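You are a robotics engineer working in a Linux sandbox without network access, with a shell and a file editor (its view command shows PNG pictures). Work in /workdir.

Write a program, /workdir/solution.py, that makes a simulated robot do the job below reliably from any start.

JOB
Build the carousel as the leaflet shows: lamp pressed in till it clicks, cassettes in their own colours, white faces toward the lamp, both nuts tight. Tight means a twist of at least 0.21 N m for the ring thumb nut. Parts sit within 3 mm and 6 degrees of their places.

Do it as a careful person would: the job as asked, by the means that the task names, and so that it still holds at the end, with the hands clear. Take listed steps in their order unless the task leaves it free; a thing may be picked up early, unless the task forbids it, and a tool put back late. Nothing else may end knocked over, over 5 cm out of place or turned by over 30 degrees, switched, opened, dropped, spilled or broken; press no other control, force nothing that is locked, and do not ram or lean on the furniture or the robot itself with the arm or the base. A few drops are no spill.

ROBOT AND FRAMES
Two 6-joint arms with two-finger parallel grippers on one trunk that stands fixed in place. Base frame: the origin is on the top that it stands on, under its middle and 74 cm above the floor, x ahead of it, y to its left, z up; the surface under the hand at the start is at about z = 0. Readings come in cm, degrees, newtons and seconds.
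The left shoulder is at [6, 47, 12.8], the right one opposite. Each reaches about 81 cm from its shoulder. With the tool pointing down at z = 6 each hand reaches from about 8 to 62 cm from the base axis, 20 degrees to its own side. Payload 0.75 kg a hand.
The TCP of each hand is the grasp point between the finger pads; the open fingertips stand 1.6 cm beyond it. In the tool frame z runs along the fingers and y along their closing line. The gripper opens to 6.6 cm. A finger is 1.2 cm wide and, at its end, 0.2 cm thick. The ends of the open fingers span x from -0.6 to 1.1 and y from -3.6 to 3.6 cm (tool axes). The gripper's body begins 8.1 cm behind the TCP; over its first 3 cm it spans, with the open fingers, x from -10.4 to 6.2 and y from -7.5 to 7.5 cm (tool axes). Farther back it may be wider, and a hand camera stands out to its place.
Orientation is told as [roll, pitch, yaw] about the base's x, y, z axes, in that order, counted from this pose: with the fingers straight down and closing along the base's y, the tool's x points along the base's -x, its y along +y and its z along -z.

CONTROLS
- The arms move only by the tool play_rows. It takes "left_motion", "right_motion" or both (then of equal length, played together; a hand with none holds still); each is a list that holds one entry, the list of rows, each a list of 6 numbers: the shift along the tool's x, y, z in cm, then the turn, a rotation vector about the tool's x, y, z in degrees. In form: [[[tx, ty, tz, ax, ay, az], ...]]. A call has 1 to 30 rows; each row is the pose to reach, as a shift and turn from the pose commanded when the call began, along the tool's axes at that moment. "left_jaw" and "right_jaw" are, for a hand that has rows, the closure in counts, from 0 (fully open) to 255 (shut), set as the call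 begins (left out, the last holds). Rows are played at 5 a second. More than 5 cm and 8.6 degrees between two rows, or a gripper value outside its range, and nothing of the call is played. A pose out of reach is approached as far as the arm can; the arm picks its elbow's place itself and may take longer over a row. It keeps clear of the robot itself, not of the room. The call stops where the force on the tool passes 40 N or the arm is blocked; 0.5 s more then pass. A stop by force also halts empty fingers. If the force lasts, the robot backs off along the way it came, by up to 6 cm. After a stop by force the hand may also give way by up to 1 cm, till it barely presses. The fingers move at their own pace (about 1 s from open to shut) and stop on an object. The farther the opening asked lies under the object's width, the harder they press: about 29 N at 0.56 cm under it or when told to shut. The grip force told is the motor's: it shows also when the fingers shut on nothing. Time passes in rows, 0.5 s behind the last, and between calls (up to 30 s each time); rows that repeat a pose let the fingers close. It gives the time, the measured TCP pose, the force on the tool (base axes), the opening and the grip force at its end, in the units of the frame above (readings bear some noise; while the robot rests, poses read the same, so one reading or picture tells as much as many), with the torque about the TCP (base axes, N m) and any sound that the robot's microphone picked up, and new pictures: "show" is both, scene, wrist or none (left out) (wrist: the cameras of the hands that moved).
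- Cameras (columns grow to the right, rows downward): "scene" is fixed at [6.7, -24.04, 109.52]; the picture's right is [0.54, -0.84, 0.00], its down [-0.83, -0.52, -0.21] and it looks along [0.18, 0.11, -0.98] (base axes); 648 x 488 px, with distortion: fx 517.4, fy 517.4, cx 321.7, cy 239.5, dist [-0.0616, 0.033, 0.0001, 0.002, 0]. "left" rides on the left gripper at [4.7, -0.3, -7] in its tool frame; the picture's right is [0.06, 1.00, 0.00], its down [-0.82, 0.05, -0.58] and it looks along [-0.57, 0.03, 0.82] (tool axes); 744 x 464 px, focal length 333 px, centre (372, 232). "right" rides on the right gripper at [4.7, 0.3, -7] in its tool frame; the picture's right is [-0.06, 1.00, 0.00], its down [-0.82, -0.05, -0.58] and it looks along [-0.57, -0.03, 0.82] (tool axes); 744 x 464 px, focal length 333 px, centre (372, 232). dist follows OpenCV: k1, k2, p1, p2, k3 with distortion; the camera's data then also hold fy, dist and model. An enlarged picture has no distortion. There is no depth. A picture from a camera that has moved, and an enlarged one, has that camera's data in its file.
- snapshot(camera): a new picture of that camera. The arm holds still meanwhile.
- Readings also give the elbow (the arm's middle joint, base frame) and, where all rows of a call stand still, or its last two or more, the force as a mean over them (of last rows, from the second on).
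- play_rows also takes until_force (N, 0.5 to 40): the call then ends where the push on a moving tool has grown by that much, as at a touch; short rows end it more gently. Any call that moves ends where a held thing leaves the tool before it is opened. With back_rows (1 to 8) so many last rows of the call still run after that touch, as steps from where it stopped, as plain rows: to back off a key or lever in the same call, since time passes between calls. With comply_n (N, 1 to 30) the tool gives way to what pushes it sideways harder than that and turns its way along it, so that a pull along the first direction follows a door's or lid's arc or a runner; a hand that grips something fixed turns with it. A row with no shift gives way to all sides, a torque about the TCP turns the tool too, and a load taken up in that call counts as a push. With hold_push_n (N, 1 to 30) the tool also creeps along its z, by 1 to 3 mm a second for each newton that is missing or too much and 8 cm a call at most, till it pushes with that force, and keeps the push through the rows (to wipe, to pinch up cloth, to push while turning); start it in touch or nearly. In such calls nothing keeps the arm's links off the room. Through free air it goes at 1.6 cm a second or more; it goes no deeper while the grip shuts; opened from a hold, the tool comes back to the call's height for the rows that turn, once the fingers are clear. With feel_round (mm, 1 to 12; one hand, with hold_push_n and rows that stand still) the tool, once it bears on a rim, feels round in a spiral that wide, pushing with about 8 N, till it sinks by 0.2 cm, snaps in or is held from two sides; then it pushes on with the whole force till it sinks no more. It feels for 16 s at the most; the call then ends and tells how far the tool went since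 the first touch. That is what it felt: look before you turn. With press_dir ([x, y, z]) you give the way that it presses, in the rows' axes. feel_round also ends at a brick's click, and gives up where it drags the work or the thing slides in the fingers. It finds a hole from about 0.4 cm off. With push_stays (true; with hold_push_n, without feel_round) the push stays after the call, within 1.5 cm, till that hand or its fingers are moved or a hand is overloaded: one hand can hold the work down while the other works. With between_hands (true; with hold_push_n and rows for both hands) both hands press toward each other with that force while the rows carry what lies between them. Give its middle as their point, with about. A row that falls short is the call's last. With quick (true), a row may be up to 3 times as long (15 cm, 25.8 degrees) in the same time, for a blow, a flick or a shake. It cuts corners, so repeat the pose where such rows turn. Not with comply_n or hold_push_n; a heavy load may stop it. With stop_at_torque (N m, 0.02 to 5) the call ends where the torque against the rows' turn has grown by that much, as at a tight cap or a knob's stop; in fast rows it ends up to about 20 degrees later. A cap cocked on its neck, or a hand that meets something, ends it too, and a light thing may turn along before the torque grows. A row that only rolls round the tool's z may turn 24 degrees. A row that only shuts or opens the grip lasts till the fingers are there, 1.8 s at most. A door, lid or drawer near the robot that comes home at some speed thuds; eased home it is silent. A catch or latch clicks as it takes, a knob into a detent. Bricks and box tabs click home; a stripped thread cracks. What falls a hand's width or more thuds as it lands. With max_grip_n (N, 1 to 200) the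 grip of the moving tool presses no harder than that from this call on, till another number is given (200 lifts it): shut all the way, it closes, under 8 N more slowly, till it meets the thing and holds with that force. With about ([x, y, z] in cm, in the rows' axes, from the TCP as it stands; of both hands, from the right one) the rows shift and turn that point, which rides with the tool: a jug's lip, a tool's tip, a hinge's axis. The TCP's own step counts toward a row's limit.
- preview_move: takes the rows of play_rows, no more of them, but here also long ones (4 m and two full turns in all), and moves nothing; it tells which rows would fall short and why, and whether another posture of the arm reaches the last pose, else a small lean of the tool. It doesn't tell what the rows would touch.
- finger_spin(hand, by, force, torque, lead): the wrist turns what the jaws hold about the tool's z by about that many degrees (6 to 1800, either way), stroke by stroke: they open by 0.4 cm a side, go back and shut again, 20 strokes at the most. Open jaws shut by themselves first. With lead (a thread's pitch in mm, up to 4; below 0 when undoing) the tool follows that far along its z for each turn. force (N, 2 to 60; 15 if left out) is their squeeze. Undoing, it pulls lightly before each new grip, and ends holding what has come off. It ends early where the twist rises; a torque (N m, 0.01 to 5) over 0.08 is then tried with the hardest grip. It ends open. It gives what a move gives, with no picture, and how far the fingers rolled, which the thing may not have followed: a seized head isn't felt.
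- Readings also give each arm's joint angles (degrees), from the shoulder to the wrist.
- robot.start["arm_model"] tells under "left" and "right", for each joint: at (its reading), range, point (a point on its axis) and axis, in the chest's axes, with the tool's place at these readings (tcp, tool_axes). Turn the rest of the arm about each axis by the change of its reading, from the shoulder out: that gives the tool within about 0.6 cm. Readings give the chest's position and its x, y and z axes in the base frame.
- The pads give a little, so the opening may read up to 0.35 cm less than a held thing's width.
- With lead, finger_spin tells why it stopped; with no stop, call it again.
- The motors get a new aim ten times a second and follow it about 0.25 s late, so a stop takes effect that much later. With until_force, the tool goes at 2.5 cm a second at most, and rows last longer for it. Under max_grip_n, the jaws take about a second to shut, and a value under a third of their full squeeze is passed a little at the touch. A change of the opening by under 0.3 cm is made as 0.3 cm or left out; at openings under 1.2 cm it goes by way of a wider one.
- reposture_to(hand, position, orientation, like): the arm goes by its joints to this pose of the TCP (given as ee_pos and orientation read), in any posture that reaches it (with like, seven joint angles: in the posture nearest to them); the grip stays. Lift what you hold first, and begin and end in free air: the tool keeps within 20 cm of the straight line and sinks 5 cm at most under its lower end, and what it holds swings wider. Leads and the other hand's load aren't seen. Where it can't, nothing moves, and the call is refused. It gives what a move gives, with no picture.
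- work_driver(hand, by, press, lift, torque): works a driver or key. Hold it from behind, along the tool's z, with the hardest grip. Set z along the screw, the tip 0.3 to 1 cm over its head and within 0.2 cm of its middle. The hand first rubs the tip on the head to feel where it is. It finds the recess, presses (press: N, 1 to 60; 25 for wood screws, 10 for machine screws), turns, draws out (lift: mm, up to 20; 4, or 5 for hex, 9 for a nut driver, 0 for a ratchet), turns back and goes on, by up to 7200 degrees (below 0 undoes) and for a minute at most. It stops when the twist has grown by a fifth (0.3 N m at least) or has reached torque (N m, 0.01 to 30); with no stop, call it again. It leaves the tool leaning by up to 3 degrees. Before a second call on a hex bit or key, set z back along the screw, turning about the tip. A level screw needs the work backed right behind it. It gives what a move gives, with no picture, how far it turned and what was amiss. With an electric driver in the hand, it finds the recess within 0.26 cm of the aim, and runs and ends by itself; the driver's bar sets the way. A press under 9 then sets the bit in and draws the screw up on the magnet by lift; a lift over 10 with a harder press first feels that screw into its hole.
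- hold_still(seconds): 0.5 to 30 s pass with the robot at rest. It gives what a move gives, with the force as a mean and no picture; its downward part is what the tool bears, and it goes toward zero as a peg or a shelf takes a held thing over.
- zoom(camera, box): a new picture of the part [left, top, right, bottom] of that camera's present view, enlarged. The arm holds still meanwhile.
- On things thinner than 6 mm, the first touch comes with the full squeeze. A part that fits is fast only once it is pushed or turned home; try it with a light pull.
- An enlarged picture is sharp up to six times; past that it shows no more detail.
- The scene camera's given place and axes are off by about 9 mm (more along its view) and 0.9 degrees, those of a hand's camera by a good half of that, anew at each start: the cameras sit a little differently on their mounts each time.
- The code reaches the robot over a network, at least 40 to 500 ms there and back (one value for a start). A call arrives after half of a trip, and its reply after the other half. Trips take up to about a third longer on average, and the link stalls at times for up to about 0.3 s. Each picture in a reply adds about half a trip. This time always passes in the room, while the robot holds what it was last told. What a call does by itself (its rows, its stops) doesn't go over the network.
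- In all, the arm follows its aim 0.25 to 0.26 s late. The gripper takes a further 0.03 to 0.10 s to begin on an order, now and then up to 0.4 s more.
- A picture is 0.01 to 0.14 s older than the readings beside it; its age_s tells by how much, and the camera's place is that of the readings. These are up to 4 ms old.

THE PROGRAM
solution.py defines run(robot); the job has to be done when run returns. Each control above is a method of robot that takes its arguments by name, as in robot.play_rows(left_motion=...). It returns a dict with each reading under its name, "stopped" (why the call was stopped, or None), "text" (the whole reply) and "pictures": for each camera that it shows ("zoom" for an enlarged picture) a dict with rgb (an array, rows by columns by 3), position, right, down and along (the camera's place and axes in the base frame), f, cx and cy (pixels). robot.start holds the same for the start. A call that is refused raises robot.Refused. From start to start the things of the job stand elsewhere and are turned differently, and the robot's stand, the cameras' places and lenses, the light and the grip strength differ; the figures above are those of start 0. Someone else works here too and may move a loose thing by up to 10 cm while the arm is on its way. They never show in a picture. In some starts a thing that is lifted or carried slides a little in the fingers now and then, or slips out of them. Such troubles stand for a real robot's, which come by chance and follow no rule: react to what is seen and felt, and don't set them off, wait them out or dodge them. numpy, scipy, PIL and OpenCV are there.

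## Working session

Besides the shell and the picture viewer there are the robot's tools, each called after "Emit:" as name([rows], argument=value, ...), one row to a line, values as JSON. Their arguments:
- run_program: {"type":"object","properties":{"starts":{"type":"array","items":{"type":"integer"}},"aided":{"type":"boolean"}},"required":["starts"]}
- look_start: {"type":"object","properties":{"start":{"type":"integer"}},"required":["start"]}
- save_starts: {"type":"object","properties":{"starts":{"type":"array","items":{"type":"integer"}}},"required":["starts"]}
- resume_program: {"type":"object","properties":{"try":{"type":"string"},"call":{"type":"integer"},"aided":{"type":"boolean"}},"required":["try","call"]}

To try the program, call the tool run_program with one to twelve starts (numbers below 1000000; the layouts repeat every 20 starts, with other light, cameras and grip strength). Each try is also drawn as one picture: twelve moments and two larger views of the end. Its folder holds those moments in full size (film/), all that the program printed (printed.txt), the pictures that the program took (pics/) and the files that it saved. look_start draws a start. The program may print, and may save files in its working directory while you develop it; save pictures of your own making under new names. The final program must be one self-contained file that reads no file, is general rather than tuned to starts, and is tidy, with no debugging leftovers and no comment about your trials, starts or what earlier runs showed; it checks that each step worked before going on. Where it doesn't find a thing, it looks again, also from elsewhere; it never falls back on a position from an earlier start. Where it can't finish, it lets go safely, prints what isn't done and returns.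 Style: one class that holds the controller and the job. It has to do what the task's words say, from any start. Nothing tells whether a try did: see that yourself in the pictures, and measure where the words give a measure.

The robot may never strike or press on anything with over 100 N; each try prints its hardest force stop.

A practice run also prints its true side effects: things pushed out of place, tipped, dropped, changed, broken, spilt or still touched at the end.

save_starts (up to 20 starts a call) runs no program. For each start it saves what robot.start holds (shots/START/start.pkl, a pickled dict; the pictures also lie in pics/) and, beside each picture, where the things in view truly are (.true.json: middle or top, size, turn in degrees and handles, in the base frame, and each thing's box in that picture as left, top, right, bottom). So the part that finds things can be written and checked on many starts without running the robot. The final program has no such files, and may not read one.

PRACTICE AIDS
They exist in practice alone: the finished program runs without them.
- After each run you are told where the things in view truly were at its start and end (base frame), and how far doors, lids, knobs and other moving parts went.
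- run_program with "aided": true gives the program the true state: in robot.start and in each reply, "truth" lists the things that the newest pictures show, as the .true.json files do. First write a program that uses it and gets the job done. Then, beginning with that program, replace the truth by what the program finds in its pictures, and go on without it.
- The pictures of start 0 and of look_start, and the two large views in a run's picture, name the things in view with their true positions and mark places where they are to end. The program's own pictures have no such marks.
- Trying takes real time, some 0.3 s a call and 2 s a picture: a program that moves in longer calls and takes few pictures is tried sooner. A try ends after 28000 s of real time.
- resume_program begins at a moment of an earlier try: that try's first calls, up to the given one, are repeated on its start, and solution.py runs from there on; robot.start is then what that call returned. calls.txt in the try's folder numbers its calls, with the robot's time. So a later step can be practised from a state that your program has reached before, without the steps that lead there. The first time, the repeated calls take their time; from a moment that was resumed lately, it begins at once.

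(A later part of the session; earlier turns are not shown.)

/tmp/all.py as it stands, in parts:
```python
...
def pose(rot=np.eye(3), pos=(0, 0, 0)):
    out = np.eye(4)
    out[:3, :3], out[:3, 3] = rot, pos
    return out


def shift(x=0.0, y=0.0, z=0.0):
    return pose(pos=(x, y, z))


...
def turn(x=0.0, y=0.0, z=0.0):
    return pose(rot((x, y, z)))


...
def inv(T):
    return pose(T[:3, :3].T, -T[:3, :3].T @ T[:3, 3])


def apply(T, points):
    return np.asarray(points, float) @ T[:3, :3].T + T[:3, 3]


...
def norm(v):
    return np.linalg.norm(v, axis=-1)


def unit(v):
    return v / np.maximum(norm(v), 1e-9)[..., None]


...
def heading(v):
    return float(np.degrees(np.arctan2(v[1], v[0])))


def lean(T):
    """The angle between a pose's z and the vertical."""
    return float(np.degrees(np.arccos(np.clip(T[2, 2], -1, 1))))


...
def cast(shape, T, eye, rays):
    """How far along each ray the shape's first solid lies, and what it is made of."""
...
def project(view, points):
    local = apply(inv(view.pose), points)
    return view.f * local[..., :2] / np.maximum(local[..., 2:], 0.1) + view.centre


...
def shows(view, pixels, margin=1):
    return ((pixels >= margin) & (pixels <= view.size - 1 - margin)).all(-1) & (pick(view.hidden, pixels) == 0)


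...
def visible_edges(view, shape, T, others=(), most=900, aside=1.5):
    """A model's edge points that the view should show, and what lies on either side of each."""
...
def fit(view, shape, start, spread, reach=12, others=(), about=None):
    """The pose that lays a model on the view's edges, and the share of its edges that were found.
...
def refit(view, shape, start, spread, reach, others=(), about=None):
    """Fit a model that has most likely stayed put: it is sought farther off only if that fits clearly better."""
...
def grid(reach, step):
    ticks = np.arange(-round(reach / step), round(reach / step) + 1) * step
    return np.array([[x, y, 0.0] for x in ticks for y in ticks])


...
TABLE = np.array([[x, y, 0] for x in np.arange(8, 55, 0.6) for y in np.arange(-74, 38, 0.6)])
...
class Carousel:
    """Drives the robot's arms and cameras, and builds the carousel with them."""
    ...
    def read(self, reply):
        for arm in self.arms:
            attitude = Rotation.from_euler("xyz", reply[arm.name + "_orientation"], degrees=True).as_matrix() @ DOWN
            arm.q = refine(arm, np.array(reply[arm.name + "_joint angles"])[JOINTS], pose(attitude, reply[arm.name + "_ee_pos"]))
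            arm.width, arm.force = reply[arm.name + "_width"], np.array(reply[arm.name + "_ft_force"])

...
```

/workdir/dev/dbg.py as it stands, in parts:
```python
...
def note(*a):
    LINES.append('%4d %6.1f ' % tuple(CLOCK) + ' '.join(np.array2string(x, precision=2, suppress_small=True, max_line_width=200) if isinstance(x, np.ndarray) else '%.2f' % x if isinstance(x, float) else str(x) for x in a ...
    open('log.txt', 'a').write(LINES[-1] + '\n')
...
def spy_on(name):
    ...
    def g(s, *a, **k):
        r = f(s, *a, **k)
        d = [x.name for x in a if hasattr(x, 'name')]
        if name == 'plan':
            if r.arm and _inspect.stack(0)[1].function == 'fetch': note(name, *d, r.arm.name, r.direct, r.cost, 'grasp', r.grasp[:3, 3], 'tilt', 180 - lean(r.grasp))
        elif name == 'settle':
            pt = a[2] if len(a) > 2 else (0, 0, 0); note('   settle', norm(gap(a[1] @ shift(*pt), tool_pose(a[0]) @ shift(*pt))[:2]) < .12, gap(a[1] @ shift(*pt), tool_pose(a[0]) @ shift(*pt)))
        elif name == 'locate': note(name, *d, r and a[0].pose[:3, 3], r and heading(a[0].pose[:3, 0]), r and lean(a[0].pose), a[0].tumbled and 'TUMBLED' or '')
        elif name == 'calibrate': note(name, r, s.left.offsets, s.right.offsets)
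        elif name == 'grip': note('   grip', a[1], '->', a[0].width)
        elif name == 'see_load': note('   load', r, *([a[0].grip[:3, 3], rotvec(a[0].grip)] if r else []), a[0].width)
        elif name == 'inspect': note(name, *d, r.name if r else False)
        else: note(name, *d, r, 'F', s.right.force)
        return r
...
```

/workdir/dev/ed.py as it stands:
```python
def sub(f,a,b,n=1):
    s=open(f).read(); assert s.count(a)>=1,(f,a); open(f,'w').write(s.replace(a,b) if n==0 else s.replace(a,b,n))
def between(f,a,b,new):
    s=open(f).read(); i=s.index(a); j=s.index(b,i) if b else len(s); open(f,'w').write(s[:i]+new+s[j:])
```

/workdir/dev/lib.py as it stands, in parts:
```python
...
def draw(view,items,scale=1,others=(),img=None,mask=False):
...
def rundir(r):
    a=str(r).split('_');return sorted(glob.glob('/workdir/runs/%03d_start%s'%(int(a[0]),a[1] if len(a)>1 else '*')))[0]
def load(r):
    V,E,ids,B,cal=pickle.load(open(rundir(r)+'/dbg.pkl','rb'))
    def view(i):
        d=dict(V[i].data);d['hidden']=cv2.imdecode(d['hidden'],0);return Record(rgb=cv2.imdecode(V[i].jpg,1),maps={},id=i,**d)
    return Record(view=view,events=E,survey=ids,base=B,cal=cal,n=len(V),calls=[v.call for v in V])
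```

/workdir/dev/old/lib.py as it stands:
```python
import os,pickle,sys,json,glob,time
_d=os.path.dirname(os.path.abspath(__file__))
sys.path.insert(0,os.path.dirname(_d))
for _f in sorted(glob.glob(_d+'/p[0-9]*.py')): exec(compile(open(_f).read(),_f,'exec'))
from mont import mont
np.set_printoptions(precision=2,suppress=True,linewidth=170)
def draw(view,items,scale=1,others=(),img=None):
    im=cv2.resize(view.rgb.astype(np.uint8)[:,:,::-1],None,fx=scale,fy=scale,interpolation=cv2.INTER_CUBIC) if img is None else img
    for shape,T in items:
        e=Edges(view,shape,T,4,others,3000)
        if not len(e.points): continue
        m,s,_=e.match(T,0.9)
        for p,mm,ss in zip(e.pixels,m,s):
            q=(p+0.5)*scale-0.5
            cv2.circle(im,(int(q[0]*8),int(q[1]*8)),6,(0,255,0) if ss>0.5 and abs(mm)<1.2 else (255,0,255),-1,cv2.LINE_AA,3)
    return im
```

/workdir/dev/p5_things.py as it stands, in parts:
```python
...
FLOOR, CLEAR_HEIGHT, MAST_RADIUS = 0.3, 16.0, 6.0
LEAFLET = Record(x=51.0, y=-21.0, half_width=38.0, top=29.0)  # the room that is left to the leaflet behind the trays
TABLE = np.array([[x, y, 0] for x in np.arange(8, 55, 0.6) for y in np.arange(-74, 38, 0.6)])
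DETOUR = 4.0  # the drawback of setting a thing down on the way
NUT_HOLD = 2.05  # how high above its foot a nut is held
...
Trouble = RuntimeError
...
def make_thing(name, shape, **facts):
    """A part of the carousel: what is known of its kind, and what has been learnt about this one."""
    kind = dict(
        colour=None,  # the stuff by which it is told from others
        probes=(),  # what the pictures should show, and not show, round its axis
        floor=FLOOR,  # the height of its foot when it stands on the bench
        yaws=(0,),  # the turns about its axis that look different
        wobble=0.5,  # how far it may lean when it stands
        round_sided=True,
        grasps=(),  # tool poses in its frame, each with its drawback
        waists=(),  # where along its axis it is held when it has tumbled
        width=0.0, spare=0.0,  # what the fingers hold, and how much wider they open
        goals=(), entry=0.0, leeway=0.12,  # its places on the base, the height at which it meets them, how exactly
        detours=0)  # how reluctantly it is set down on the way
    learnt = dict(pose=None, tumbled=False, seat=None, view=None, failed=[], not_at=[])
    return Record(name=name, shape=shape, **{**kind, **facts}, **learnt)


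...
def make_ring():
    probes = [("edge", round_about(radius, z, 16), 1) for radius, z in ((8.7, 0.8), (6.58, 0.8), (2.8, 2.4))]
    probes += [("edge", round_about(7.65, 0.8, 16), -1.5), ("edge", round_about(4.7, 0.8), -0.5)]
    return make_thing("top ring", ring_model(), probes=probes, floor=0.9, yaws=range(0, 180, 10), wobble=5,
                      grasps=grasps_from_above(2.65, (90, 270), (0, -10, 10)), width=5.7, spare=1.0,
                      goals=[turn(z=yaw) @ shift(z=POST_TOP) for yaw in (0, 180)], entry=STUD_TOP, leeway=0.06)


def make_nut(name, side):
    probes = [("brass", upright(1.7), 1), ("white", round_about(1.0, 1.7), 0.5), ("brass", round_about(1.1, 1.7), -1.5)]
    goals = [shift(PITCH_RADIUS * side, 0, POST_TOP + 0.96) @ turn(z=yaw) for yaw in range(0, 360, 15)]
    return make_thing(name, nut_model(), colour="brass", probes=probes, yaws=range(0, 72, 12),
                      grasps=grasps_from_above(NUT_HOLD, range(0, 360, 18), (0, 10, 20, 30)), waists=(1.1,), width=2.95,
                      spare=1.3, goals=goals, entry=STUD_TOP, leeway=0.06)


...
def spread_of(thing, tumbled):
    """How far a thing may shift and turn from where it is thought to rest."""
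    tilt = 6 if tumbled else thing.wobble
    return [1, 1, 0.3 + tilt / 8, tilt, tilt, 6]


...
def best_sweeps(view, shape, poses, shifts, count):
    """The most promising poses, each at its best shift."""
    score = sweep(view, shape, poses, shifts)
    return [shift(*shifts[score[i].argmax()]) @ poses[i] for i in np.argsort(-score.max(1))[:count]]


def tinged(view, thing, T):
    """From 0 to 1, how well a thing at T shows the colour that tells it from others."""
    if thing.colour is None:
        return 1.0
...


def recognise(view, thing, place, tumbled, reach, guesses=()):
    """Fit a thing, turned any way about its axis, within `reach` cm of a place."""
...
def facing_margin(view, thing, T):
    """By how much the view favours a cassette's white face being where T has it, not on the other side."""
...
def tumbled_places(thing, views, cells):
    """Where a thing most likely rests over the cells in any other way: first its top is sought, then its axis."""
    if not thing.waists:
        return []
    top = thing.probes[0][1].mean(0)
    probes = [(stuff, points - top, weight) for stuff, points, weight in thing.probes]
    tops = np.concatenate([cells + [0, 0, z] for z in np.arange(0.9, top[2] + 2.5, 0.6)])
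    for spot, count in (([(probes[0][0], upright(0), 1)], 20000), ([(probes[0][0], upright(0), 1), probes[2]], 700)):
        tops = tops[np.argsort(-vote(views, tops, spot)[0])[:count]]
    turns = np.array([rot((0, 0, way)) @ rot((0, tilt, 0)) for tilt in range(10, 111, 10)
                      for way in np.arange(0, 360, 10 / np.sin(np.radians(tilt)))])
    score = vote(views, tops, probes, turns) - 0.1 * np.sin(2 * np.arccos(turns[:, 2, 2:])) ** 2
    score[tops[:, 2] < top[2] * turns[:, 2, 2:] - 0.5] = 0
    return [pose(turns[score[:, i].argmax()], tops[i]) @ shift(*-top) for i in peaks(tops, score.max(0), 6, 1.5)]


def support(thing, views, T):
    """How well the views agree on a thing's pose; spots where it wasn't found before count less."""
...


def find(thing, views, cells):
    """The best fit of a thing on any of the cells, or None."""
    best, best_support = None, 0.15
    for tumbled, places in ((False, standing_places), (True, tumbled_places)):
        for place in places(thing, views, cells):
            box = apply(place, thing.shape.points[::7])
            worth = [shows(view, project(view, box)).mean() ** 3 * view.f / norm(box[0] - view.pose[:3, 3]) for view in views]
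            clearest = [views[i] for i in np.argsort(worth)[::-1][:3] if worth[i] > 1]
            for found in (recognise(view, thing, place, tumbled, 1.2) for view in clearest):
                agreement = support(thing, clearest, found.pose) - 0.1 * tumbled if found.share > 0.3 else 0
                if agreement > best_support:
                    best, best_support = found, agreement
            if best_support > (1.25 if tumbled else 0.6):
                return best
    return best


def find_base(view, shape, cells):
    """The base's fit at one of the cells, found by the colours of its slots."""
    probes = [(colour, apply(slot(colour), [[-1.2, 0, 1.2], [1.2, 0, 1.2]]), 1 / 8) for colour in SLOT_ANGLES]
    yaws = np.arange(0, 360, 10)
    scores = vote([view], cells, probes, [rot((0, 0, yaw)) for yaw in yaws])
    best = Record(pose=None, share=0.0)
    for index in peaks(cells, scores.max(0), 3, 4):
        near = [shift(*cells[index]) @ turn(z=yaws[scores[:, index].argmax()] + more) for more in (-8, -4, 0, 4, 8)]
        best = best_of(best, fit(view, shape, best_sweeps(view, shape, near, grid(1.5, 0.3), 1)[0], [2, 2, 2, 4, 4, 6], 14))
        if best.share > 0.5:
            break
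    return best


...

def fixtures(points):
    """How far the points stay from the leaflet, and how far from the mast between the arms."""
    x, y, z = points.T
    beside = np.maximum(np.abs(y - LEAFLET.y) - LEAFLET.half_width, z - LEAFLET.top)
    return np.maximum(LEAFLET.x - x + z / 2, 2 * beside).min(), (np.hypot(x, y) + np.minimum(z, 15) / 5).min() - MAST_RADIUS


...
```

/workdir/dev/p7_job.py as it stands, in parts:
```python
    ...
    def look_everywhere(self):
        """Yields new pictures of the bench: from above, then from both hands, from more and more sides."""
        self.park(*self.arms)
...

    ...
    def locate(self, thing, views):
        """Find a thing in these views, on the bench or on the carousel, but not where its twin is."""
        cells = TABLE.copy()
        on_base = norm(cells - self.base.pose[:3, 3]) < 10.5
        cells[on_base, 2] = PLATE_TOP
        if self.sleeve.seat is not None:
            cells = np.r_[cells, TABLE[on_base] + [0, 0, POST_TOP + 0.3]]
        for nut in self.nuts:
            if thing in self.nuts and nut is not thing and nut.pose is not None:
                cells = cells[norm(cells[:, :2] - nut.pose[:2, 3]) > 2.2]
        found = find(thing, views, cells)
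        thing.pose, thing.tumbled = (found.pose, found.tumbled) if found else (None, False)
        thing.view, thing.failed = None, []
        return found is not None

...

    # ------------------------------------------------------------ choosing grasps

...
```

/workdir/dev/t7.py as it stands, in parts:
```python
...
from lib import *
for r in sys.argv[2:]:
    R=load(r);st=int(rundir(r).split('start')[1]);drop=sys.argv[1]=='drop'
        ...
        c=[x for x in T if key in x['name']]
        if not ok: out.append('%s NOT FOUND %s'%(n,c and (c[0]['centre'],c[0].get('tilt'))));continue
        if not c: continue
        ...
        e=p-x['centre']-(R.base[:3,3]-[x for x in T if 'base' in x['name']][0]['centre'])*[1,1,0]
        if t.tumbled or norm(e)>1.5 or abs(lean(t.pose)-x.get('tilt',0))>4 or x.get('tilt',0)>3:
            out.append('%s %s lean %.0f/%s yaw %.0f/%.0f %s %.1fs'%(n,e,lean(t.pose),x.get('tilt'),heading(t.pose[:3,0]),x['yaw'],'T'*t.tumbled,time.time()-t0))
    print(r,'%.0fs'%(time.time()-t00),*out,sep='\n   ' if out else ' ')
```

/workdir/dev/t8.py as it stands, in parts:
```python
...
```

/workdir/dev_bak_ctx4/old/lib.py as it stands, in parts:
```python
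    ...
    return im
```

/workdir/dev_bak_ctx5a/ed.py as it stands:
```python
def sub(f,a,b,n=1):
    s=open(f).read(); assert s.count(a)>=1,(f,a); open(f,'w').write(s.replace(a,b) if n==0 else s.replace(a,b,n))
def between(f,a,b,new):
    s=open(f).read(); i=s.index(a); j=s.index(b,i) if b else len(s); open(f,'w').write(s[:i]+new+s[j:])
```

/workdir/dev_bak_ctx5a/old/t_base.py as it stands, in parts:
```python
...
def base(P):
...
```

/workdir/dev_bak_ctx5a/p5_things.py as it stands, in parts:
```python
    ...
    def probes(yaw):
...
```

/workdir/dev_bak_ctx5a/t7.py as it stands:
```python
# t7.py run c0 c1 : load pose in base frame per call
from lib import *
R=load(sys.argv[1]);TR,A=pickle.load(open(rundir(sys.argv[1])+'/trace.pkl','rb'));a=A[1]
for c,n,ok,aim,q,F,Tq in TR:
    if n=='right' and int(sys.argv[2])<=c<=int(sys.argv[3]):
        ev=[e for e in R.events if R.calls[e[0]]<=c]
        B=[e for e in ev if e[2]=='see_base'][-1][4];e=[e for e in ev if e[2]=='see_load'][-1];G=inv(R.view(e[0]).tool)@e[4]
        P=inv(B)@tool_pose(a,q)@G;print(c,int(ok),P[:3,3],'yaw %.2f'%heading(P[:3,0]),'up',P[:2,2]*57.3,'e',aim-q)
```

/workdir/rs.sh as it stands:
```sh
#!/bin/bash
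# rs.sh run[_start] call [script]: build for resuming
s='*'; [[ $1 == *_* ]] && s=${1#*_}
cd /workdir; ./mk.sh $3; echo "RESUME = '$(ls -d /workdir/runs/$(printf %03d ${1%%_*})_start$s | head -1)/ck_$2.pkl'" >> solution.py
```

View /workdir/v/a.jpg

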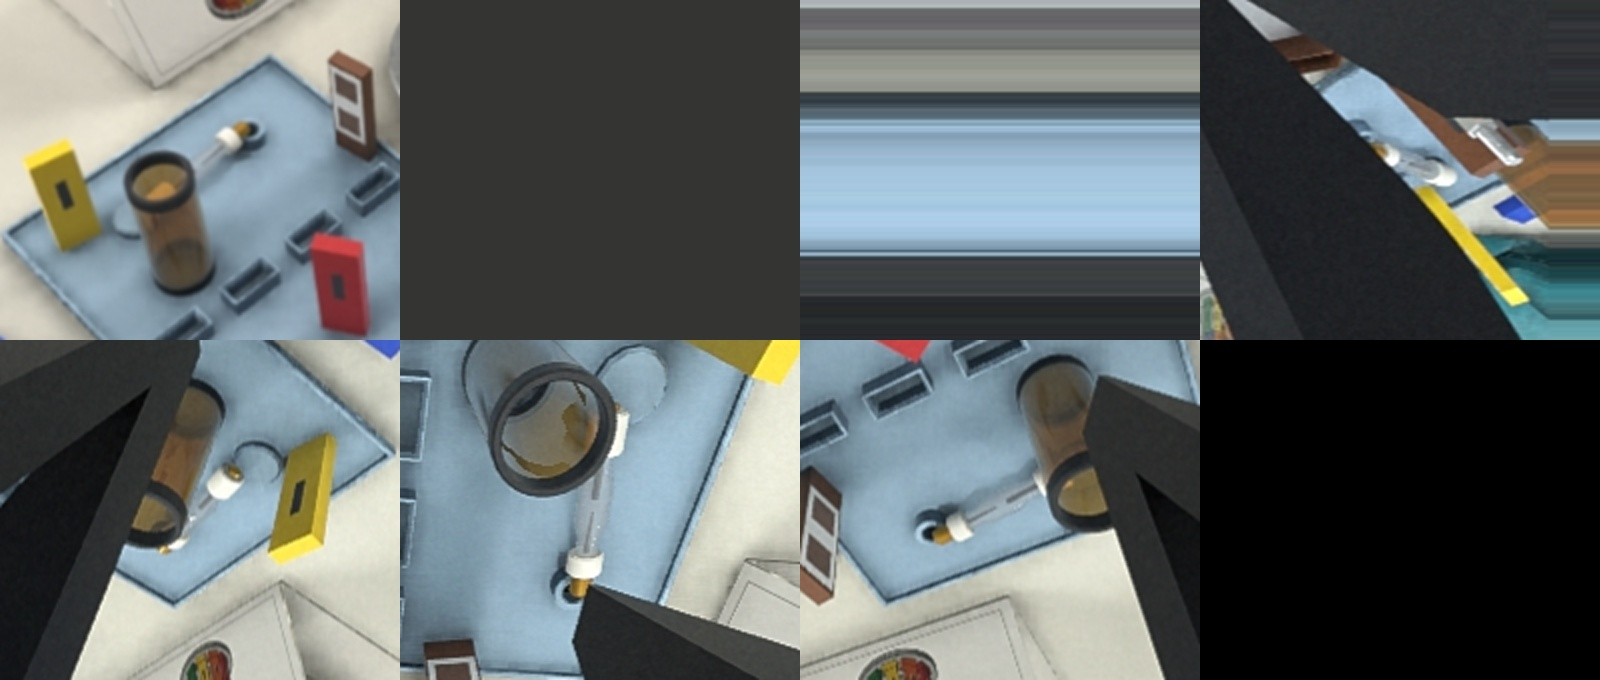

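```bash
cd /workdir/dev && python3 - <<'E'
from ed import *
f='p5_things.py'
between(f,'def recognise(','def facing_margin','''def recognise(view, thing, place, tumbled, reach, guesses=()):
    """Fit a thing, turned any way about its axis, within `reach` cm of a place."""
    best, spread, middle = Record(share=-1.0), spread_of(thing, tumbled), shift(*thing.shape.middle)
    about = shift(*(place @ middle if tumbled else place)[:3, 3])
    pixels = (0.8 if tumbled else 0.45) * view.f / norm((place @ middle)[:3, 3] - view.pose[:3, 3])
    ends = [place] + [place @ middle @ turn(y=180) @ inv(middle)] * (lean(place) > 60)
    swings = [about @ turn(z=angle) @ inv(about) for angle in ((0, -9, 9) if lean(place) > 30 else (0,))]
    starts = [best_sweeps(view, thing.shape, [swing @ end @ turn(z=yaw) for swing in swings for yaw in thing.yaws],
                          grid(reach, 0.3), 4) for end in ends]
    for start in [*guesses, *(start for pair in zip(*starts) for start in pair)]:
        found = fit(view, thing.shape, start, spread, pixels, about=about)
        if not thing.round_sided and facing_margin(view, thing, found.pose) < 0:
            found = fit(view, thing.shape, found.pose @ turn(z=180), spread, 3, about=about)
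        found.share *= tinged(view, thing, found.pose)
        best = found if found.share > best.share + 0.03 else best
        if best.share > 0.75 and not tumbled:
            break
    best.tumbled = tumbled
    return best


''')
E
rm -f ../v/a.jpg; time python3 t8.py 30_21 lamp
```

```text
[41.95  6.43  3.9 ] [ 0.17 -0.98  0.  ] [(4, 0.29, 86, 0.03), (0, 0.38, 92, 0.07), (5, 0.44, 91, 0.13)]
[ 48.85 -10.65   1.85] [0.97 0.17 0.17] [(6, 0.42, 97, 0.15), (0, 0.39, 98, 0.23), (4, 0.45, 101, 0.12)]
[41.4   4.79  3.55] [ 0.41 -0.9  -0.17] [(6, 0.52, 82, 0.26), (4, 0.29, 100, 0.01), (0, 0.4, 106, 0.1)]
[38.48 17.   12.3 ] [-0.34 -0.94  0.  ] [(0, 0.42, 89, 0.13), (4, 0.43, 94, 0.1), (5, 0.46, 73, 0.17)]
[41.55 -5.04  1.5 ] [0.5  0.87 0.  ] [(6, 0.56, 91, 0.27), (0, 0.46, 88, 0.29), (5, 0.38, 89, 0.04)]
[26.25  9.97  1.5 ] [-0.17  0.98  0.  ] [(6, 0.31, 75, 0.03), (0, 0.15, 88, 0.0), (5, 0.0, 86, 0.0)]
real	0m6.121s
user	0m6.545s
sys	0m0.175s
```

View /workdir/v/a.jpg

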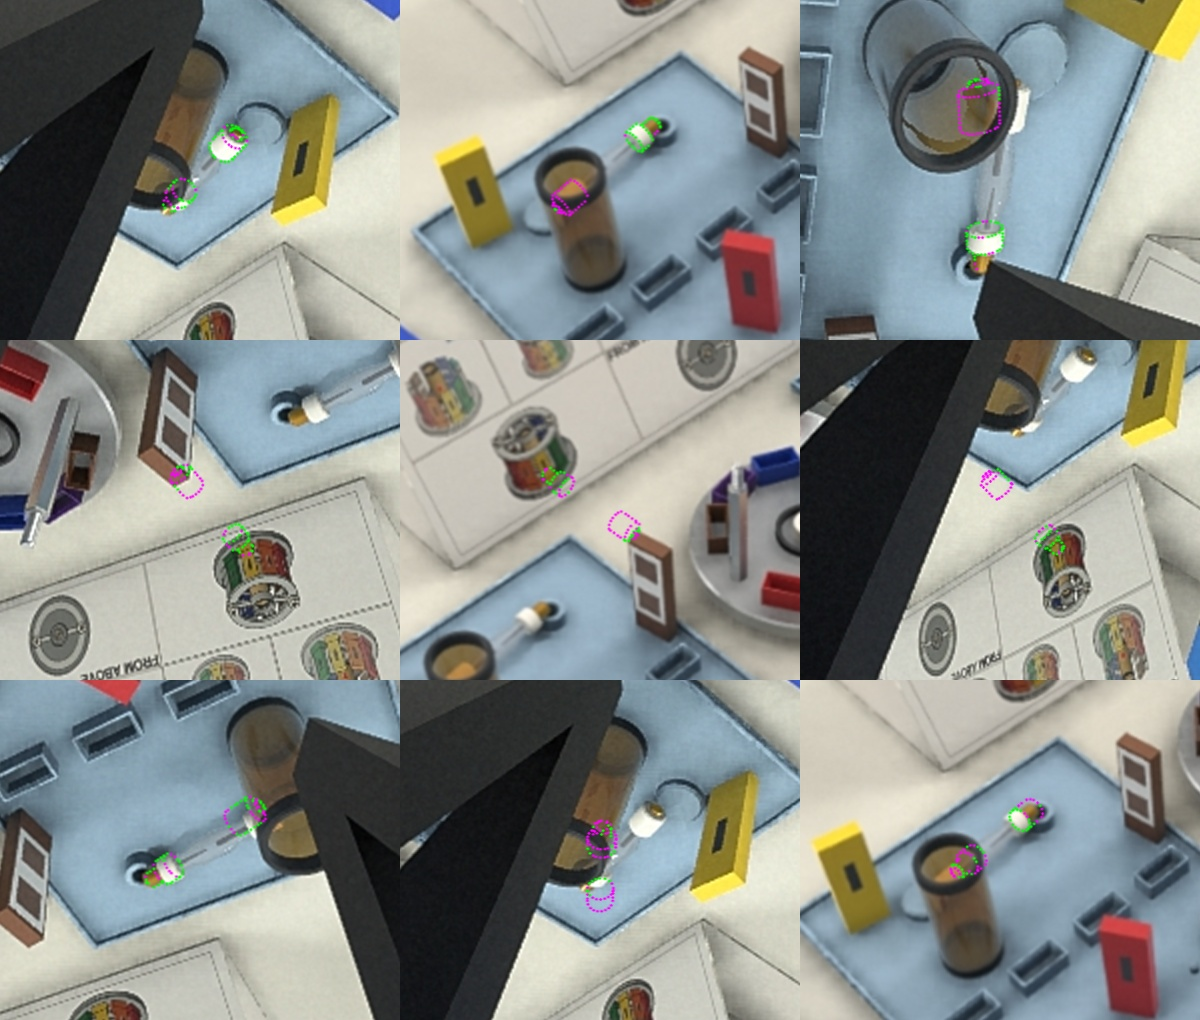

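```bash
cd /workdir/dev && python3 - <<'E'
from ed import *
f='p5_things.py'
between(f,'def find(thing','def find_base','''def clearest_views(views, points, others):
    """The three views that show the points largest and least hidden by other things."""
    worth = []
    for view in views:
        eye, seen = view.pose[:3, 3], shows(view, project(view, points))
        for shape, T in others:
            seen &= cast(shape, T, eye, unit(points - eye))[0] > norm(points - eye) - 0.5
        worth.append((0.2 + 0.8 * seen.mean()) ** 3 * seen.any() * view.f / norm(points[0] - eye))
    return [views[i] for i in np.argsort(worth)[::-1][:3] if worth[i] > 0.5]


def find(thing, views, cells, others):
    """The best fit of a thing on any of the cells, with the views' support for it."""
    best = Record(pose=None, tumbled=False, support=0.15)
    for tumbled, places in ((False, standing_places), (True, tumbled_places)):
        for place in places(thing, views, cells):
            clearest = clearest_views(views, apply(place, thing.shape.points[::9]), others)
            for found in (recognise(view, thing, place, tumbled, 1.2) for view in clearest):
                found.support = support(thing, clearest, found.pose) - 0.1 * tumbled if found.share > 0.3 else 0
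                best = found if found.support > best.support else best
            if best.support > (1.25 if tumbled else SURE):
                return best
    return best


''')
sub(f,'''    score[tops[:, 2] < top[2] * turns[:, 2, 2:] - 0.5] = 0
''','''    score[tops[:, 2] < top[2] * turns[:, 2, 2:] - 0.5] = 0
''')
sub(f,'''    for spot, count in (([(probes[0][0]''','''    tops = tops[before_leaflet(tops) > 0]
    for spot, count in (([(probes[0][0]''')
sub(f,'''def fixtures(points):
    """How far the points stay from the leaflet, and how far from the mast between the arms."""
    x, y, z = points.T
    beside = np.maximum(np.abs(y - LEAFLET.y) - LEAFLET.half_width, z - LEAFLET.top)
    return np.maximum(LEAFLET.x - x + z / 2, 2 * beside).min(), (np.hypot(x, y) + np.minimum(z, 15) / 5).min() - MAST_RADIUS
''','''def before_leaflet(points):
    """How far each point stays from the leaflet."""
    x, y, z = points.T
    return np.maximum(LEAFLET.x - x + z / 2, 2 * np.maximum(np.abs(y - LEAFLET.y) - LEAFLET.half_width, z - LEAFLET.top))


def fixtures(points):
    """How far the points stay from the leaflet, and how far from the mast between the arms."""
    return before_leaflet(points).min(), (norm(points[:, :2]) + np.minimum(points[:, 2], 15) / 5).min() - MAST_RADIUS
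''')
sub(f,'DETOUR = 4.0','SURE = 0.6  # the support from the pictures at which a search ends\nDETOUR = 4.0')
f='p7_job.py'
between(f,'        found = find(thing, views, cells)','    # ------------------------------------------------------------ choosing grasps','''        others = [(part.shape, part.pose) for part in self.parts if part.pose is not None and part is not thing]
        found = find(thing, views, cells, others)
        thing.pose, thing.tumbled, thing.view, thing.failed = found.pose, found.tumbled, None, []
        return found.support > SURE

    def search(self, thing):
        """Look for a thing afresh, from more sides as long as there is doubt."""
        views = []
        for more in self.look_everywhere():
            views += more
            if len(views) > 1 and self.locate(thing, views):
                break
        self.views = views[:7]
        if thing.pose is None:
            raise Trouble(f"the {thing.name} was not found")

''')
sub(f,'''"""Find a thing in these views, on the bench or on the carousel, but not where its twin is."""''','''"""Find a thing in these views, on the bench or on the carousel, but not where its twin is; False if in doubt."""''')
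sub('dbg.py',"elif name == 'locate': note(name, *d, r and a[0].pose[:3, 3], r and heading(a[0].pose[:3, 0]), r and lean(a[0].pose), a[0].tumbled and 'TUMBLED' or '')","elif name == 'locate': note(name, *d, r, *([] if a[0].pose is None else [a[0].pose[:3, 3], heading(a[0].pose[:3, 0]), lean(a[0].pose)]), a[0].tumbled and 'TUMBLED' or '')")
sub('t7.py',"if not ok: out","if t.pose is None: out")
sub('t7.py',"if t.tumbled or norm(e)>1.5","if not ok or t.tumbled or norm(e)>1.5")
sub('t7.py',"'T'*t.tumbled,","'T'*t.tumbled+'?'*(not ok),")
E
python3 t7.py drop 30_21 30_24 30_25; python3 t7.py survey 28_13 28_14 28_15 28_16 29_17 29_18 29_19 29_3 29_8 29_10
```

```text
30_21
   28s
   lamp [-0.62 -9.32 -0.46] lean 88/92 yaw 76/177 T? 6.1s
   purple cassette [ 0.7   0.84 -0.33] lean 3/10 yaw -87/-90  1.1s
   blue cassette [-0.43 -0.11  0.17] lean 90/90 yaw 99/98 T 5.4s
   second nut [-0.3   0.34  1.29] lean 2/0 yaw -0/0 T 7.2s
30_24
   16s
   purple cassette [ 0.88 -0.47 -0.63] lean 98/90 yaw 159/-85 T 6.8s
30_25
   17s
   second nut [ -4.9  -31.82   0.81] lean 94/0 yaw -82/-121 T? 6.5s
28_13 17s
28_14
   23s
   second nut [ 0.43  0.22 -0.08] lean 0/0 yaw 11/83 ? 10.0s
28_15
   0s
   lamp NOT FOUND ([43.5, 0.0, 5.7], 0)
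   brown cassette NOT FOUND ([21.8, 5.9, 5.5], 0)
   purple cassette NOT FOUND ([48.1, -48.9, 5.5], 0)
   blue cassette NOT FOUND ([30.0, -5.6, 5.5], 0)
   teal cassette NOT FOUND ([44.8, -57.0, 5.5], 0)
   green cassette NOT FOUND ([47.8, -43.0, 5.5], 0)
   yellow cassette NOT FOUND ([38.1, -4.2, 5.5], 0)
   orange cassette NOT FOUND ([47.9, -57.4, 5.5], 0)
   red cassette NOT FOUND ([23.5, -5.0, 5.5], 0)
   filter sleeve NOT FOUND ([40.8, 16.3, 6.1], 0)
   top ring NOT FOUND ([30.4, -45.8, 2.4], 5)
   first nut NOT FOUND ([36.7, 2.0, 1.4], 0)
   second nut NOT FOUND ([36.7, 2.0, 1.4], 0)
28_16 14s
29_17 12s
29_18
   12s
   top ring [0.05 0.11 0.06] lean 4/4 yaw 88/75  1.7s
29_19
   19s
   orange cassette [-0.25 -0.01  0.46] lean 99/98 yaw 36/36 T 7.7s
29_3
   0s
   lamp NOT FOUND ([41.6, 0.8, 5.7], 0)
   brown cassette NOT FOUND ([27.7, 0.5, 5.5], 0)
   purple cassette NOT FOUND ([47.5, -55.0, 5.5], 0)
   blue cassette NOT FOUND ([37.1, 8.5, 5.5], 0)
   teal cassette NOT FOUND ([44.8, -57.0, 5.5], 0)
   green cassette NOT FOUND ([47.9, -42.2, 5.5], 0)
   yellow cassette NOT FOUND ([23.3, 8.9, 5.5], 0)
   orange cassette NOT FOUND []
   red cassette NOT FOUND ([37.7, -3.8, 5.5], 0)
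   filter sleeve NOT FOUND ([42.2, 11.8, 6.1], 0)
   top ring NOT FOUND ([29.9, -53.5, 2.4], 5)
   first nut NOT FOUND ([23.7, 17.5, 1.4], 0)
   second nut NOT FOUND ([23.7, 17.5, 1.4], 0)
29_8
   23s
   second nut [-16.18 -24.13   0.58] lean 82/0 yaw -89/-73 T 9.3s
29_10
   14s
   top ring [-0.09 -0.26 -0.12] lean 4/4 yaw 119/-62  1.6s
```

```bash
cd /workdir && grep locate runs/029_start8/log.txt | tail -3; cd dev; cat > t10.py <<'E'
from lib import *
r,name=sys.argv[1:3];R=load(r);st=int(rundir(r).split('start')[1])
if len(sys.argv)>3:
    first=int(open(rundir(r)+'/log.txt').read().split('VIEWS from')[1].split()[0]);views=[R.view(i) for i in range(first,first+7)]
else: views=[R.view(i) for i in R.survey if i<30]
job=Carousel(Record(start=pickle.load(open('/workdir/shots/%d/start.pkl'%(st%20),'rb'))));job.base.pose=R.base
for t in job.parts:
    if t.name.startswith(name): break
    job.locate(t,views)
others=[(p.shape,p.pose) for p in job.parts if p.pose is not None and p is not t];ims=[]
cells=TABLE
if name=='second': cells=cells[norm(cells[:,:2]-job.nuts[0].pose[:2,3])>2.2]
for tumbled,places in ((False,standing_places),(True,tumbled_places)):
  for k,place in enumerate(places(t,views,cells)[:4]):
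    cl=clearest_views(views,apply(place,t.shape.points[::9]),others);fits=[recognise(v,t,place,tumbled,1.2) for v in cl]
    print(tumbled,apply(place,t.shape.middle),[(v.id,round(f.share,2),round(lean(f.pose)),round(support(t,cl,f.pose),2)) for v,f in zip(cl,fits)])
    if k<3:
      for v,f in (list(zip(cl,fits))*3)[:3]:
        px=project(v,apply(place,t.shape.middle))*3;ims.append(cv2.getRectSubPix(draw(v,[(t.shape,f.pose)],3),(260,260),tuple(map(float,px))))
ims+=[ims[0]*0]*(18-len(ims))
cv2.imwrite('/workdir/v/a.jpg',np.vstack([np.hstack(ims[i:i+6]) for i in range(0,18,6)]))
E
rm -f ../v/a.jpg; python3 t10.py 29_8 second
```

```text
  48   90.3 locate top ring [ 31.92 -56.56   1.21] 103.33 1.05
  48   90.3 locate first nut [36.02  9.5   0.39] 35.59 0.10
  48   90.3 locate second nut [38.72  0.92  0.47] 67.55 0.11
False [36.3   9.4   1.15] [(17, 0.46, 0, 0.39), (18, 0.51, 0, 0.45), (7, 0.48, 0, 0.28)]
False [ 52.5  -10.4    1.15] [(13, 0.0, 0, 0.0), (5, 0.35, 0, 0.29), (10, 0.0, 0, 0.0)]
False [33.3  17.8   1.15] [(16, 0.35, 0, 0.07), (18, 0.29, 0, 0.05), (19, 0.0, 0, 0.0)]
False [36.3  18.4   1.15] [(16, 0.0, 0, 0.0), (8, 0.24, 0, 0.1), (18, 0.21, 0, 0.0)]
True [ 51.18 -12.13   2.45] [(5, 0.16, 97, 0.0), (13, 0.35, 105, 0.03), (10, 0.32, 106, 0.02)]
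True [35.77  9.26  2.  ] [(17, 0.11, 90, 0.0), (18, 0.11, 89, 0.0), (7, 0.17, 104, 0.0)]
True [35.35 15.47  0.95] [(8, 0.5, 97, 0.21), (18, 0.37, 103, 0.07), (19, 0.39, 105, 0.18)]
True [ 23.24 -21.95   3.2 ] [(7, 0.28, 98, 0.04), (6, 0.76, 84, 0.61), (8, 0.45, 97, 0.22)]
```

View /workdir/v/a.jpg

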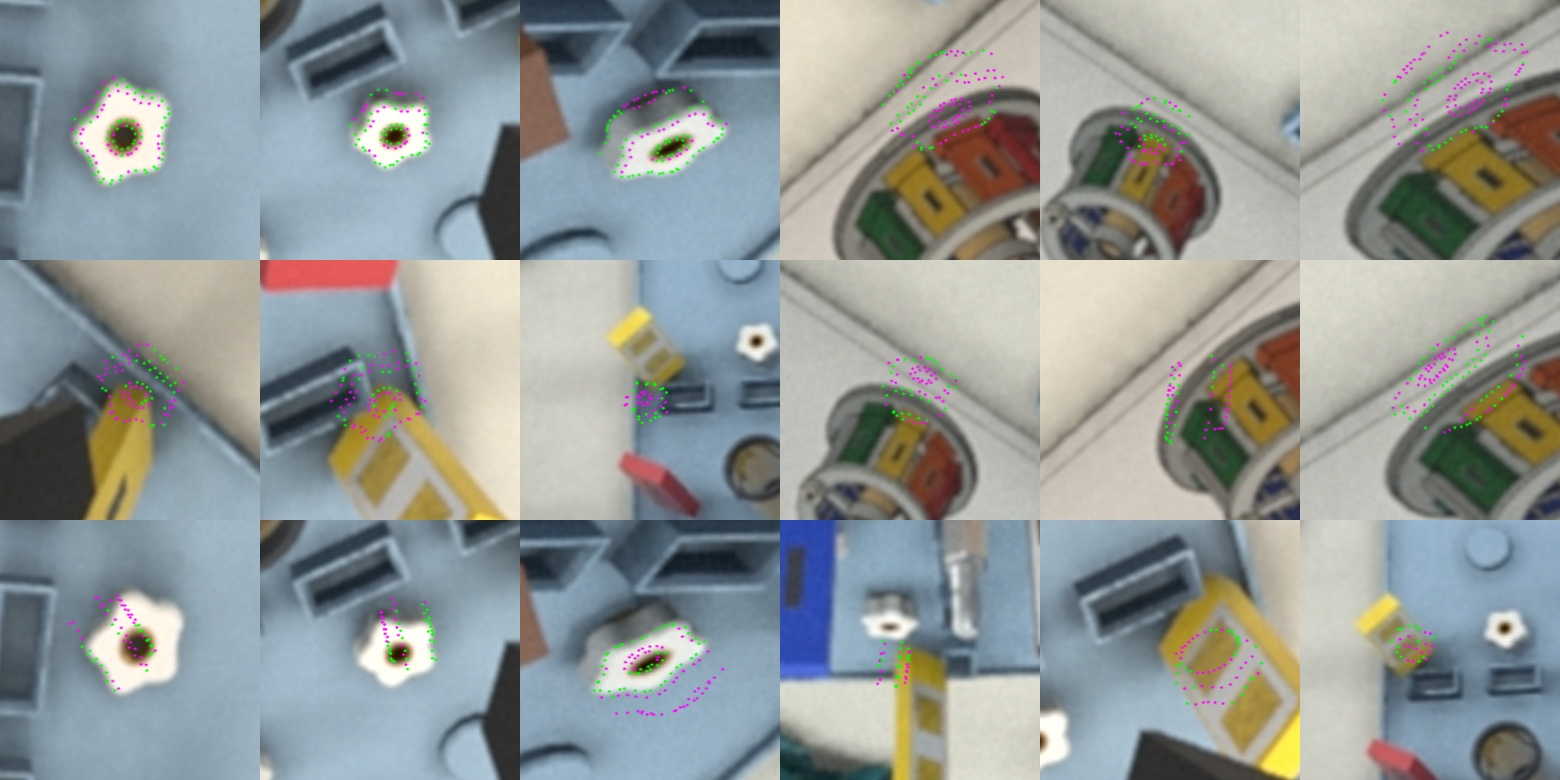

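```bash
cd /workdir/dev && python3 - <<'E'
from ed import *
f='p5_things.py'
sub(f,'''    tops = tops[before_leaflet(tops) > 0]
''','')
sub(f,'''def before_leaflet(points):
    """How far each point stays from the leaflet."""
    x, y, z = points.T
    return np.maximum(LEAFLET.x - x + z / 2, 2 * np.maximum(np.abs(y - LEAFLET.y) - LEAFLET.half_width, z - LEAFLET.top))


def fixtures(points):
    """How far the points stay from the leaflet, and how far from the mast between the arms."""
    return before_leaflet(points).min(), (norm(points[:, :2]) + np.minimum(points[:, 2], 15) / 5).min() - MAST_RADIUS
''','''def fixtures(points):
    """How far the points stay from the leaflet, and how far from the mast between the arms."""
    x, y, z = points.T
    beside = np.maximum(np.abs(y - LEAFLET.y) - LEAFLET.half_width, z - LEAFLET.top)
    return np.maximum(LEAFLET.x - x + z / 2, 2 * beside).min(), (np.hypot(x, y) + np.minimum(z, 15) / 5).min() - MAST_RADIUS
''')
sub(f,'''TABLE = np.array([[x, y, 0] for x in np.arange(8, 55, 0.6) for y in np.arange(-74, 38, 0.6)])''','''TABLE = np.array([[x, y, 0] for x in np.arange(8, 58, 0.6) for y in np.arange(-74, 38, 0.6)
                  if x < LEAFLET.x or abs(y - LEAFLET.y) > 29])''')
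sub(f,'''support(thing, clearest, found.pose) - 0.1 * tumbled if found.share > 0.3 else 0''','''support(thing, clearest, found.pose) / (1 + tumbled) if found.share > 0.3 else 0''')
sub(f,'''best.support > (1.25 if tumbled else SURE)''','''best.support > SURE''')
sub(f,'SURE = 0.6 ','SURE = 0.55 ')
sub(f,'support=0.15)','support=0.1)')
sub('t7.py',"'T'*t.tumbled+'?'*(not ok),","'T'*t.tumbled+'?'*(not ok)+' %.2f'%SUP[-1],")
sub('t7.py',"for r in sys.argv[2:]:","import lib\nSUP=[];_f=lib.find\ndef ff(*a):\n    r=_f(*a);SUP.append(r.support);return r\nlib.find=ff\nfor r in sys.argv[2:]:")
E
(python3 t7.py drop 30_21 30_24 30_25; python3 t7.py survey 28_13 28_14  ) > /tmp/o1 & python3 t7.py survey 28_16 29_17 29_18 29_19 29_8 29_10 25_6 25_9; wait; cat /tmp/o1
```

```text
28_16 16s
29_17 13s
29_18
   14s
   top ring [0.05 0.11 0.06] lean 4/4 yaw 88/75  1.38 2.0s
29_19
   22s
   orange cassette [-0.25 -0.01  0.46] lean 99/98 yaw 36/36 T 0.72 8.9s
29_8
   25s
   second nut [-16.18 -24.13   0.58] lean 82/0 yaw -89/-73 T? 0.47 10.4s
29_10
   13s
   top ring [-0.09 -0.26 -0.12] lean 4/4 yaw 119/-62  1.49 1.5s
30_21
   28s
   lamp [-0.62 -9.32 -0.46] lean 88/92 yaw 76/177 T? 0.14 6.8s
   purple cassette [ 0.7   0.84 -0.33] lean 3/10 yaw -87/-90  0.71 1.1s
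   blue cassette [-0.43 -0.11  0.17] lean 90/90 yaw 99/98 T 0.69 5.7s
   second nut [-0.17 -0.46 -0.02] lean 0/0 yaw 1/0 ? 0.47 7.2s
30_24
   17s
   purple cassette [ 0.88 -0.47 -0.63] lean 98/90 yaw 159/-85 T 0.70 7.5s
30_25
   18s
   second nut [ -4.9  -31.82   0.81] lean 94/0 yaw -82/-121 T? 0.28 6.6s
28_13 17s
28_14
   24s
   second nut [ 0.43  0.22 -0.08] lean 0/0 yaw 11/83 ? 0.44 10.6sTraceback (most recent call last):
  File "/workdir/dev/t7.py", line 9, in <module>
    R=load(r);st=int(rundir(r).split('start')[1]);drop=sys.argv[1]=='drop'
  File "/workdir/dev/lib.py", line 29, in load
    V,E,ids,B,cal=pickle.load(open(rundir(r)+'/dbg.pkl','rb'))
                                   ~~~~~~^^^
  File "/workdir/dev/lib.py", line 27, in rundir
    a=str(r).split('_');return sorted(glob.glob('/workdir/runs/%03d_start%s'%(int(a[0]),a[1] if len(a)>1 else '*')))[0]
                               ~~~~~~~~~~~~~~~~~~~~~~~~~~~~~~~~~~~~~~~~~~~~~~~~~~~~~~~~~~~~~~~~~~~~~~~~~~~~~~~~~~~~~^^^
IndexError: list index out of range
```

```bash
cd /workdir/dev && cat > t11.py <<'E'
# t11.py run thing [drop]: what locate finds, drawn in its clearest views
from lib import *
r,name=sys.argv[1:3];R=load(r);st=int(rundir(r).split('start')[1])
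if len(sys.argv)>3:
    first=int(open(rundir(r)+'/log.txt').read().split('VIEWS from')[1].split()[0]);views=[R.view(i) for i in range(first,first+7)]
else: views=[R.view(i) for i in R.survey if i<30]
job=Carousel(Record(start=pickle.load(open('/workdir/shots/%d/start.pkl'%(st%20),'rb'))));job.base.pose=R.base
for t in job.parts:
    if t.name.startswith(name) or 'nut' in t.name and 'nut' in name+' nut' : job.locate(t,views)
    if t.name.startswith(name): break
cl=clearest_views(views,apply(t.pose,t.shape.points[::9]),[]);ims=[]
for v in cl:
    f=refit(v,t.shape,t.pose,[0.5]*3+[0.05]*3,14);print(v.id,f.share,tinged(v,t,t.pose),len(visible_edges(v,t.shape,f.pose).points))
    px=project(v,apply(t.pose,t.shape.middle))*3;ims.append(cv2.getRectSubPix(draw(v,[(t.shape,f.pose)],3),(400,400),tuple(map(float,px))))
cv2.imwrite('/workdir/v/a.jpg',np.hstack(ims))
E
rm -f ../v/a.jpg; python3 t11.py 29_8 second
```

```text
8 0.775434881440844 1.0 80
6 0.7628445202076272 1.0 56
15 0.2534664540302419 1.0 96
```

View /workdir/v/a.jpg

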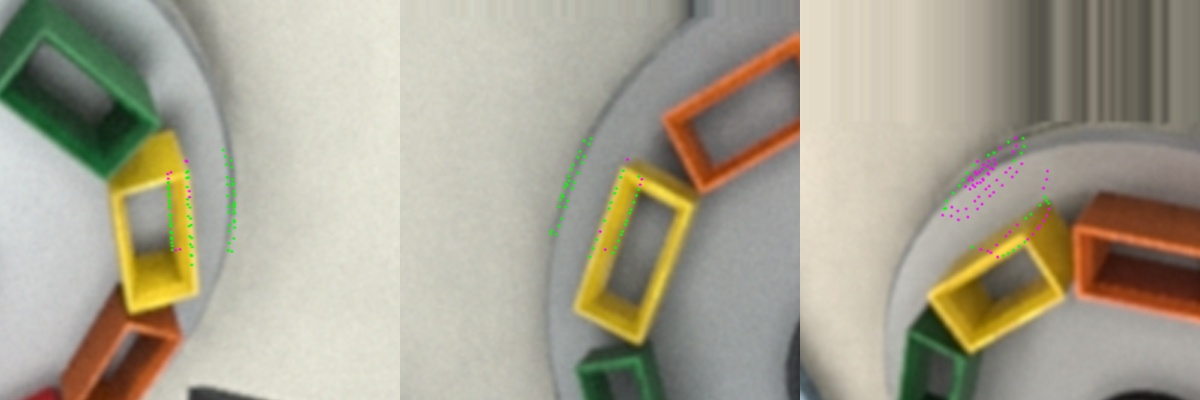

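```bash
cd /workdir/dev && python3 - <<'E'
from ed import *
f='p5_things.py'
sub(f,'''        wobble=0.5,  # how far it may lean when it stands
''','''        wobble=0.5, topple=110,  # how far it may lean when it stands, and when it has tumbled
''')
sub(f,'''    if not thing.waists:
        return []
''','''    if not thing.topple:
        return []
''')
sub(f,'for tilt in range(10, 111, 10)','for tilt in range(10, thing.topple + 1, 10)')
sub(f,'wobble=5,\n','wobble=5, topple=0,\n')
sub(f,'yaws=range(0, 72, 12),\n','yaws=range(0, 72, 12), topple=40,\n')
E
python3 t7.py drop 30_21 30_25 & python3 t7.py survey 29_8 28_14; wait; cd ..; ./rs.sh 30_21 166; grep -n -e DROP -e CHECK runs/030_start21/log.txt; tail -3 runs/030_start21/calls.txt
```

```text
29_8
   20s
   second nut [ 0.12  0.14 -0.15] lean 0/0 yaw 36/-104 ? 0.45 5.1s
28_14
   17s
   second nut [ 0.43  0.22 -0.08] lean 0/0 yaw 11/83 ? 0.44 4.6s
30_21
   25s
   lamp [-0.62 -9.32 -0.46] lean 88/92 yaw 76/177 T? 0.14 7.0s
   purple cassette [ 0.7   0.84 -0.33] lean 3/10 yaw -87/-90  0.71 1.1s
   blue cassette [-0.43 -0.11  0.17] lean 90/90 yaw 99/98 T 0.69 5.8s
   second nut [-0.17 -0.46 -0.02] lean 0/0 yaw 1/0 ? 0.47 4.1s
30_25
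   13s
   second nut [ 0.5   0.08 -0.55] lean 0/22 yaw 56/58 ? 0.20 3.5s
35:  65  100.9 DROP lamp 4.93
44:  84  125.6 DROP filter sleeve 11.03
54: 100  146.7 DROP first nut 11.27
64: 119  171.8 DROP second nut 10.57
74: 134  190.1 DROP purple cassette 3.91
83: 149  208.0 DROP blue cassette 7.83
92: 164  228.1 DROP top ring 4.44
93: 166  230.7 CHECKPOINT
210 294.5 s snapshot
211 297.1 s play_rows
212 297.2 s snapshot
```

Emit:
resume_program(try="runs/030_start21", call=166)

```text
start 21: the program ran to its end; ended at 1205 s after 509 calls; force stops 2, the hardest at 50 N; side effects: none; picture: runs/031_start21/film.png
truly, at the start (base frame, cm): carousel base middle [34.0, -20.7, 7.2], turned -97.0 degrees; red strip cassette middle [25.4, 6.0, 5.5], turned 31.0 degrees; orange strip cassette middle [48.0, -51.2, 5.5], turned -72.0 degrees; yellow strip cassette middle [45.2, 14.6, 5.5], turned 79.0 degrees; green strip cassette middle [47.5, -55.6, 5.6], turned -32.0 degrees; teal strip cassette middle [48.4, -42.3, 5.5], turned -88.0 degrees; blue strip cassette middle [33.8, 19.5, 5.0], turned 176.0 degrees; purple strip cassette middle [44.8, -45.0, 5.5], turned -90.0 degrees; brown strip cassette middle [36.5, -5.5, 5.5], turned -171.0 degrees; filter sleeve middle [37.7, 10.9, 6.1], turned -139.0 degrees; carousel top ring middle [33.2, -53.5, 2.5], turned -173.0 degrees; arc lamp middle [43.3, -0.4, 5.7], turned -91.0 degrees; ring thumb nut middle [25.6, 15.3, 1.4], turned 0.0 degrees; ring thumb nut middle [25.7, -2.8, 1.4], turned -118.0 degrees; lamp tray middle [34.9, 5.7, 1.1], turned -91.0 degrees; light carousel leaflet middle [62.6, -19.6, 13.3], turned -91.0 degrees
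truly, at the end (base frame, cm): carousel base middle [34.0, -20.7, 7.2], turned -97.0 degrees; red strip cassette middle [25.5, 5.9, 5.5], turned 31.0 degrees; orange strip cassette middle [48.0, -51.2, 5.5], turned -72.0 degrees; yellow strip cassette middle [45.2, 14.5, 5.5], turned 79.0 degrees; green strip cassette middle [47.4, -55.6, 5.5], turned -34.0 degrees; teal strip cassette middle [48.4, -42.3, 5.5], turned -88.0 degrees; blue strip cassette middle [38.3, 24.5, 0.6], turned 98.0 degrees; purple strip cassette middle [45.6, -45.1, 5.8], turned -90.0 degrees; brown strip cassette middle [36.7, -5.6, 5.5], turned -171.0 degrees; filter sleeve middle [37.4, 10.9, 6.1], turned -135.0 degrees; carousel top ring middle [33.1, -53.5, 2.5], turned -173.0 degrees; arc lamp middle [16.9, 1.2, 1.5], turned -74.0 degrees; ring thumb nut middle [25.6, 15.2, 1.4], turned 1.0 degrees; ring thumb nut middle [26.4, -4.8, 1.4], turned -147.0 degrees; ring tray middle [35.0, -48.0, 1.1], turned -90.0 degrees; teal test t-shirt middle [50.0, 35.6, 2.8], its own corners (two of the hem, then the upper outer ends) [[56.3, 33.8, 0.2], [53.4, 42.5, 0.2], [50.4, 45.2, 0.1], [54.4, 27.4, 0.1]], the middle of its top edge [40.0, 37.7, 0.2], 20% lying open
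Stopped, because the lamp could not be picked up. Not done: lamp, brown cassette, purple cassette, blue cassette, teal cassette, green cassette, yellow cassette, orange cassette, red cassette, filter sleeve, top ring, first nut, second nut.
```

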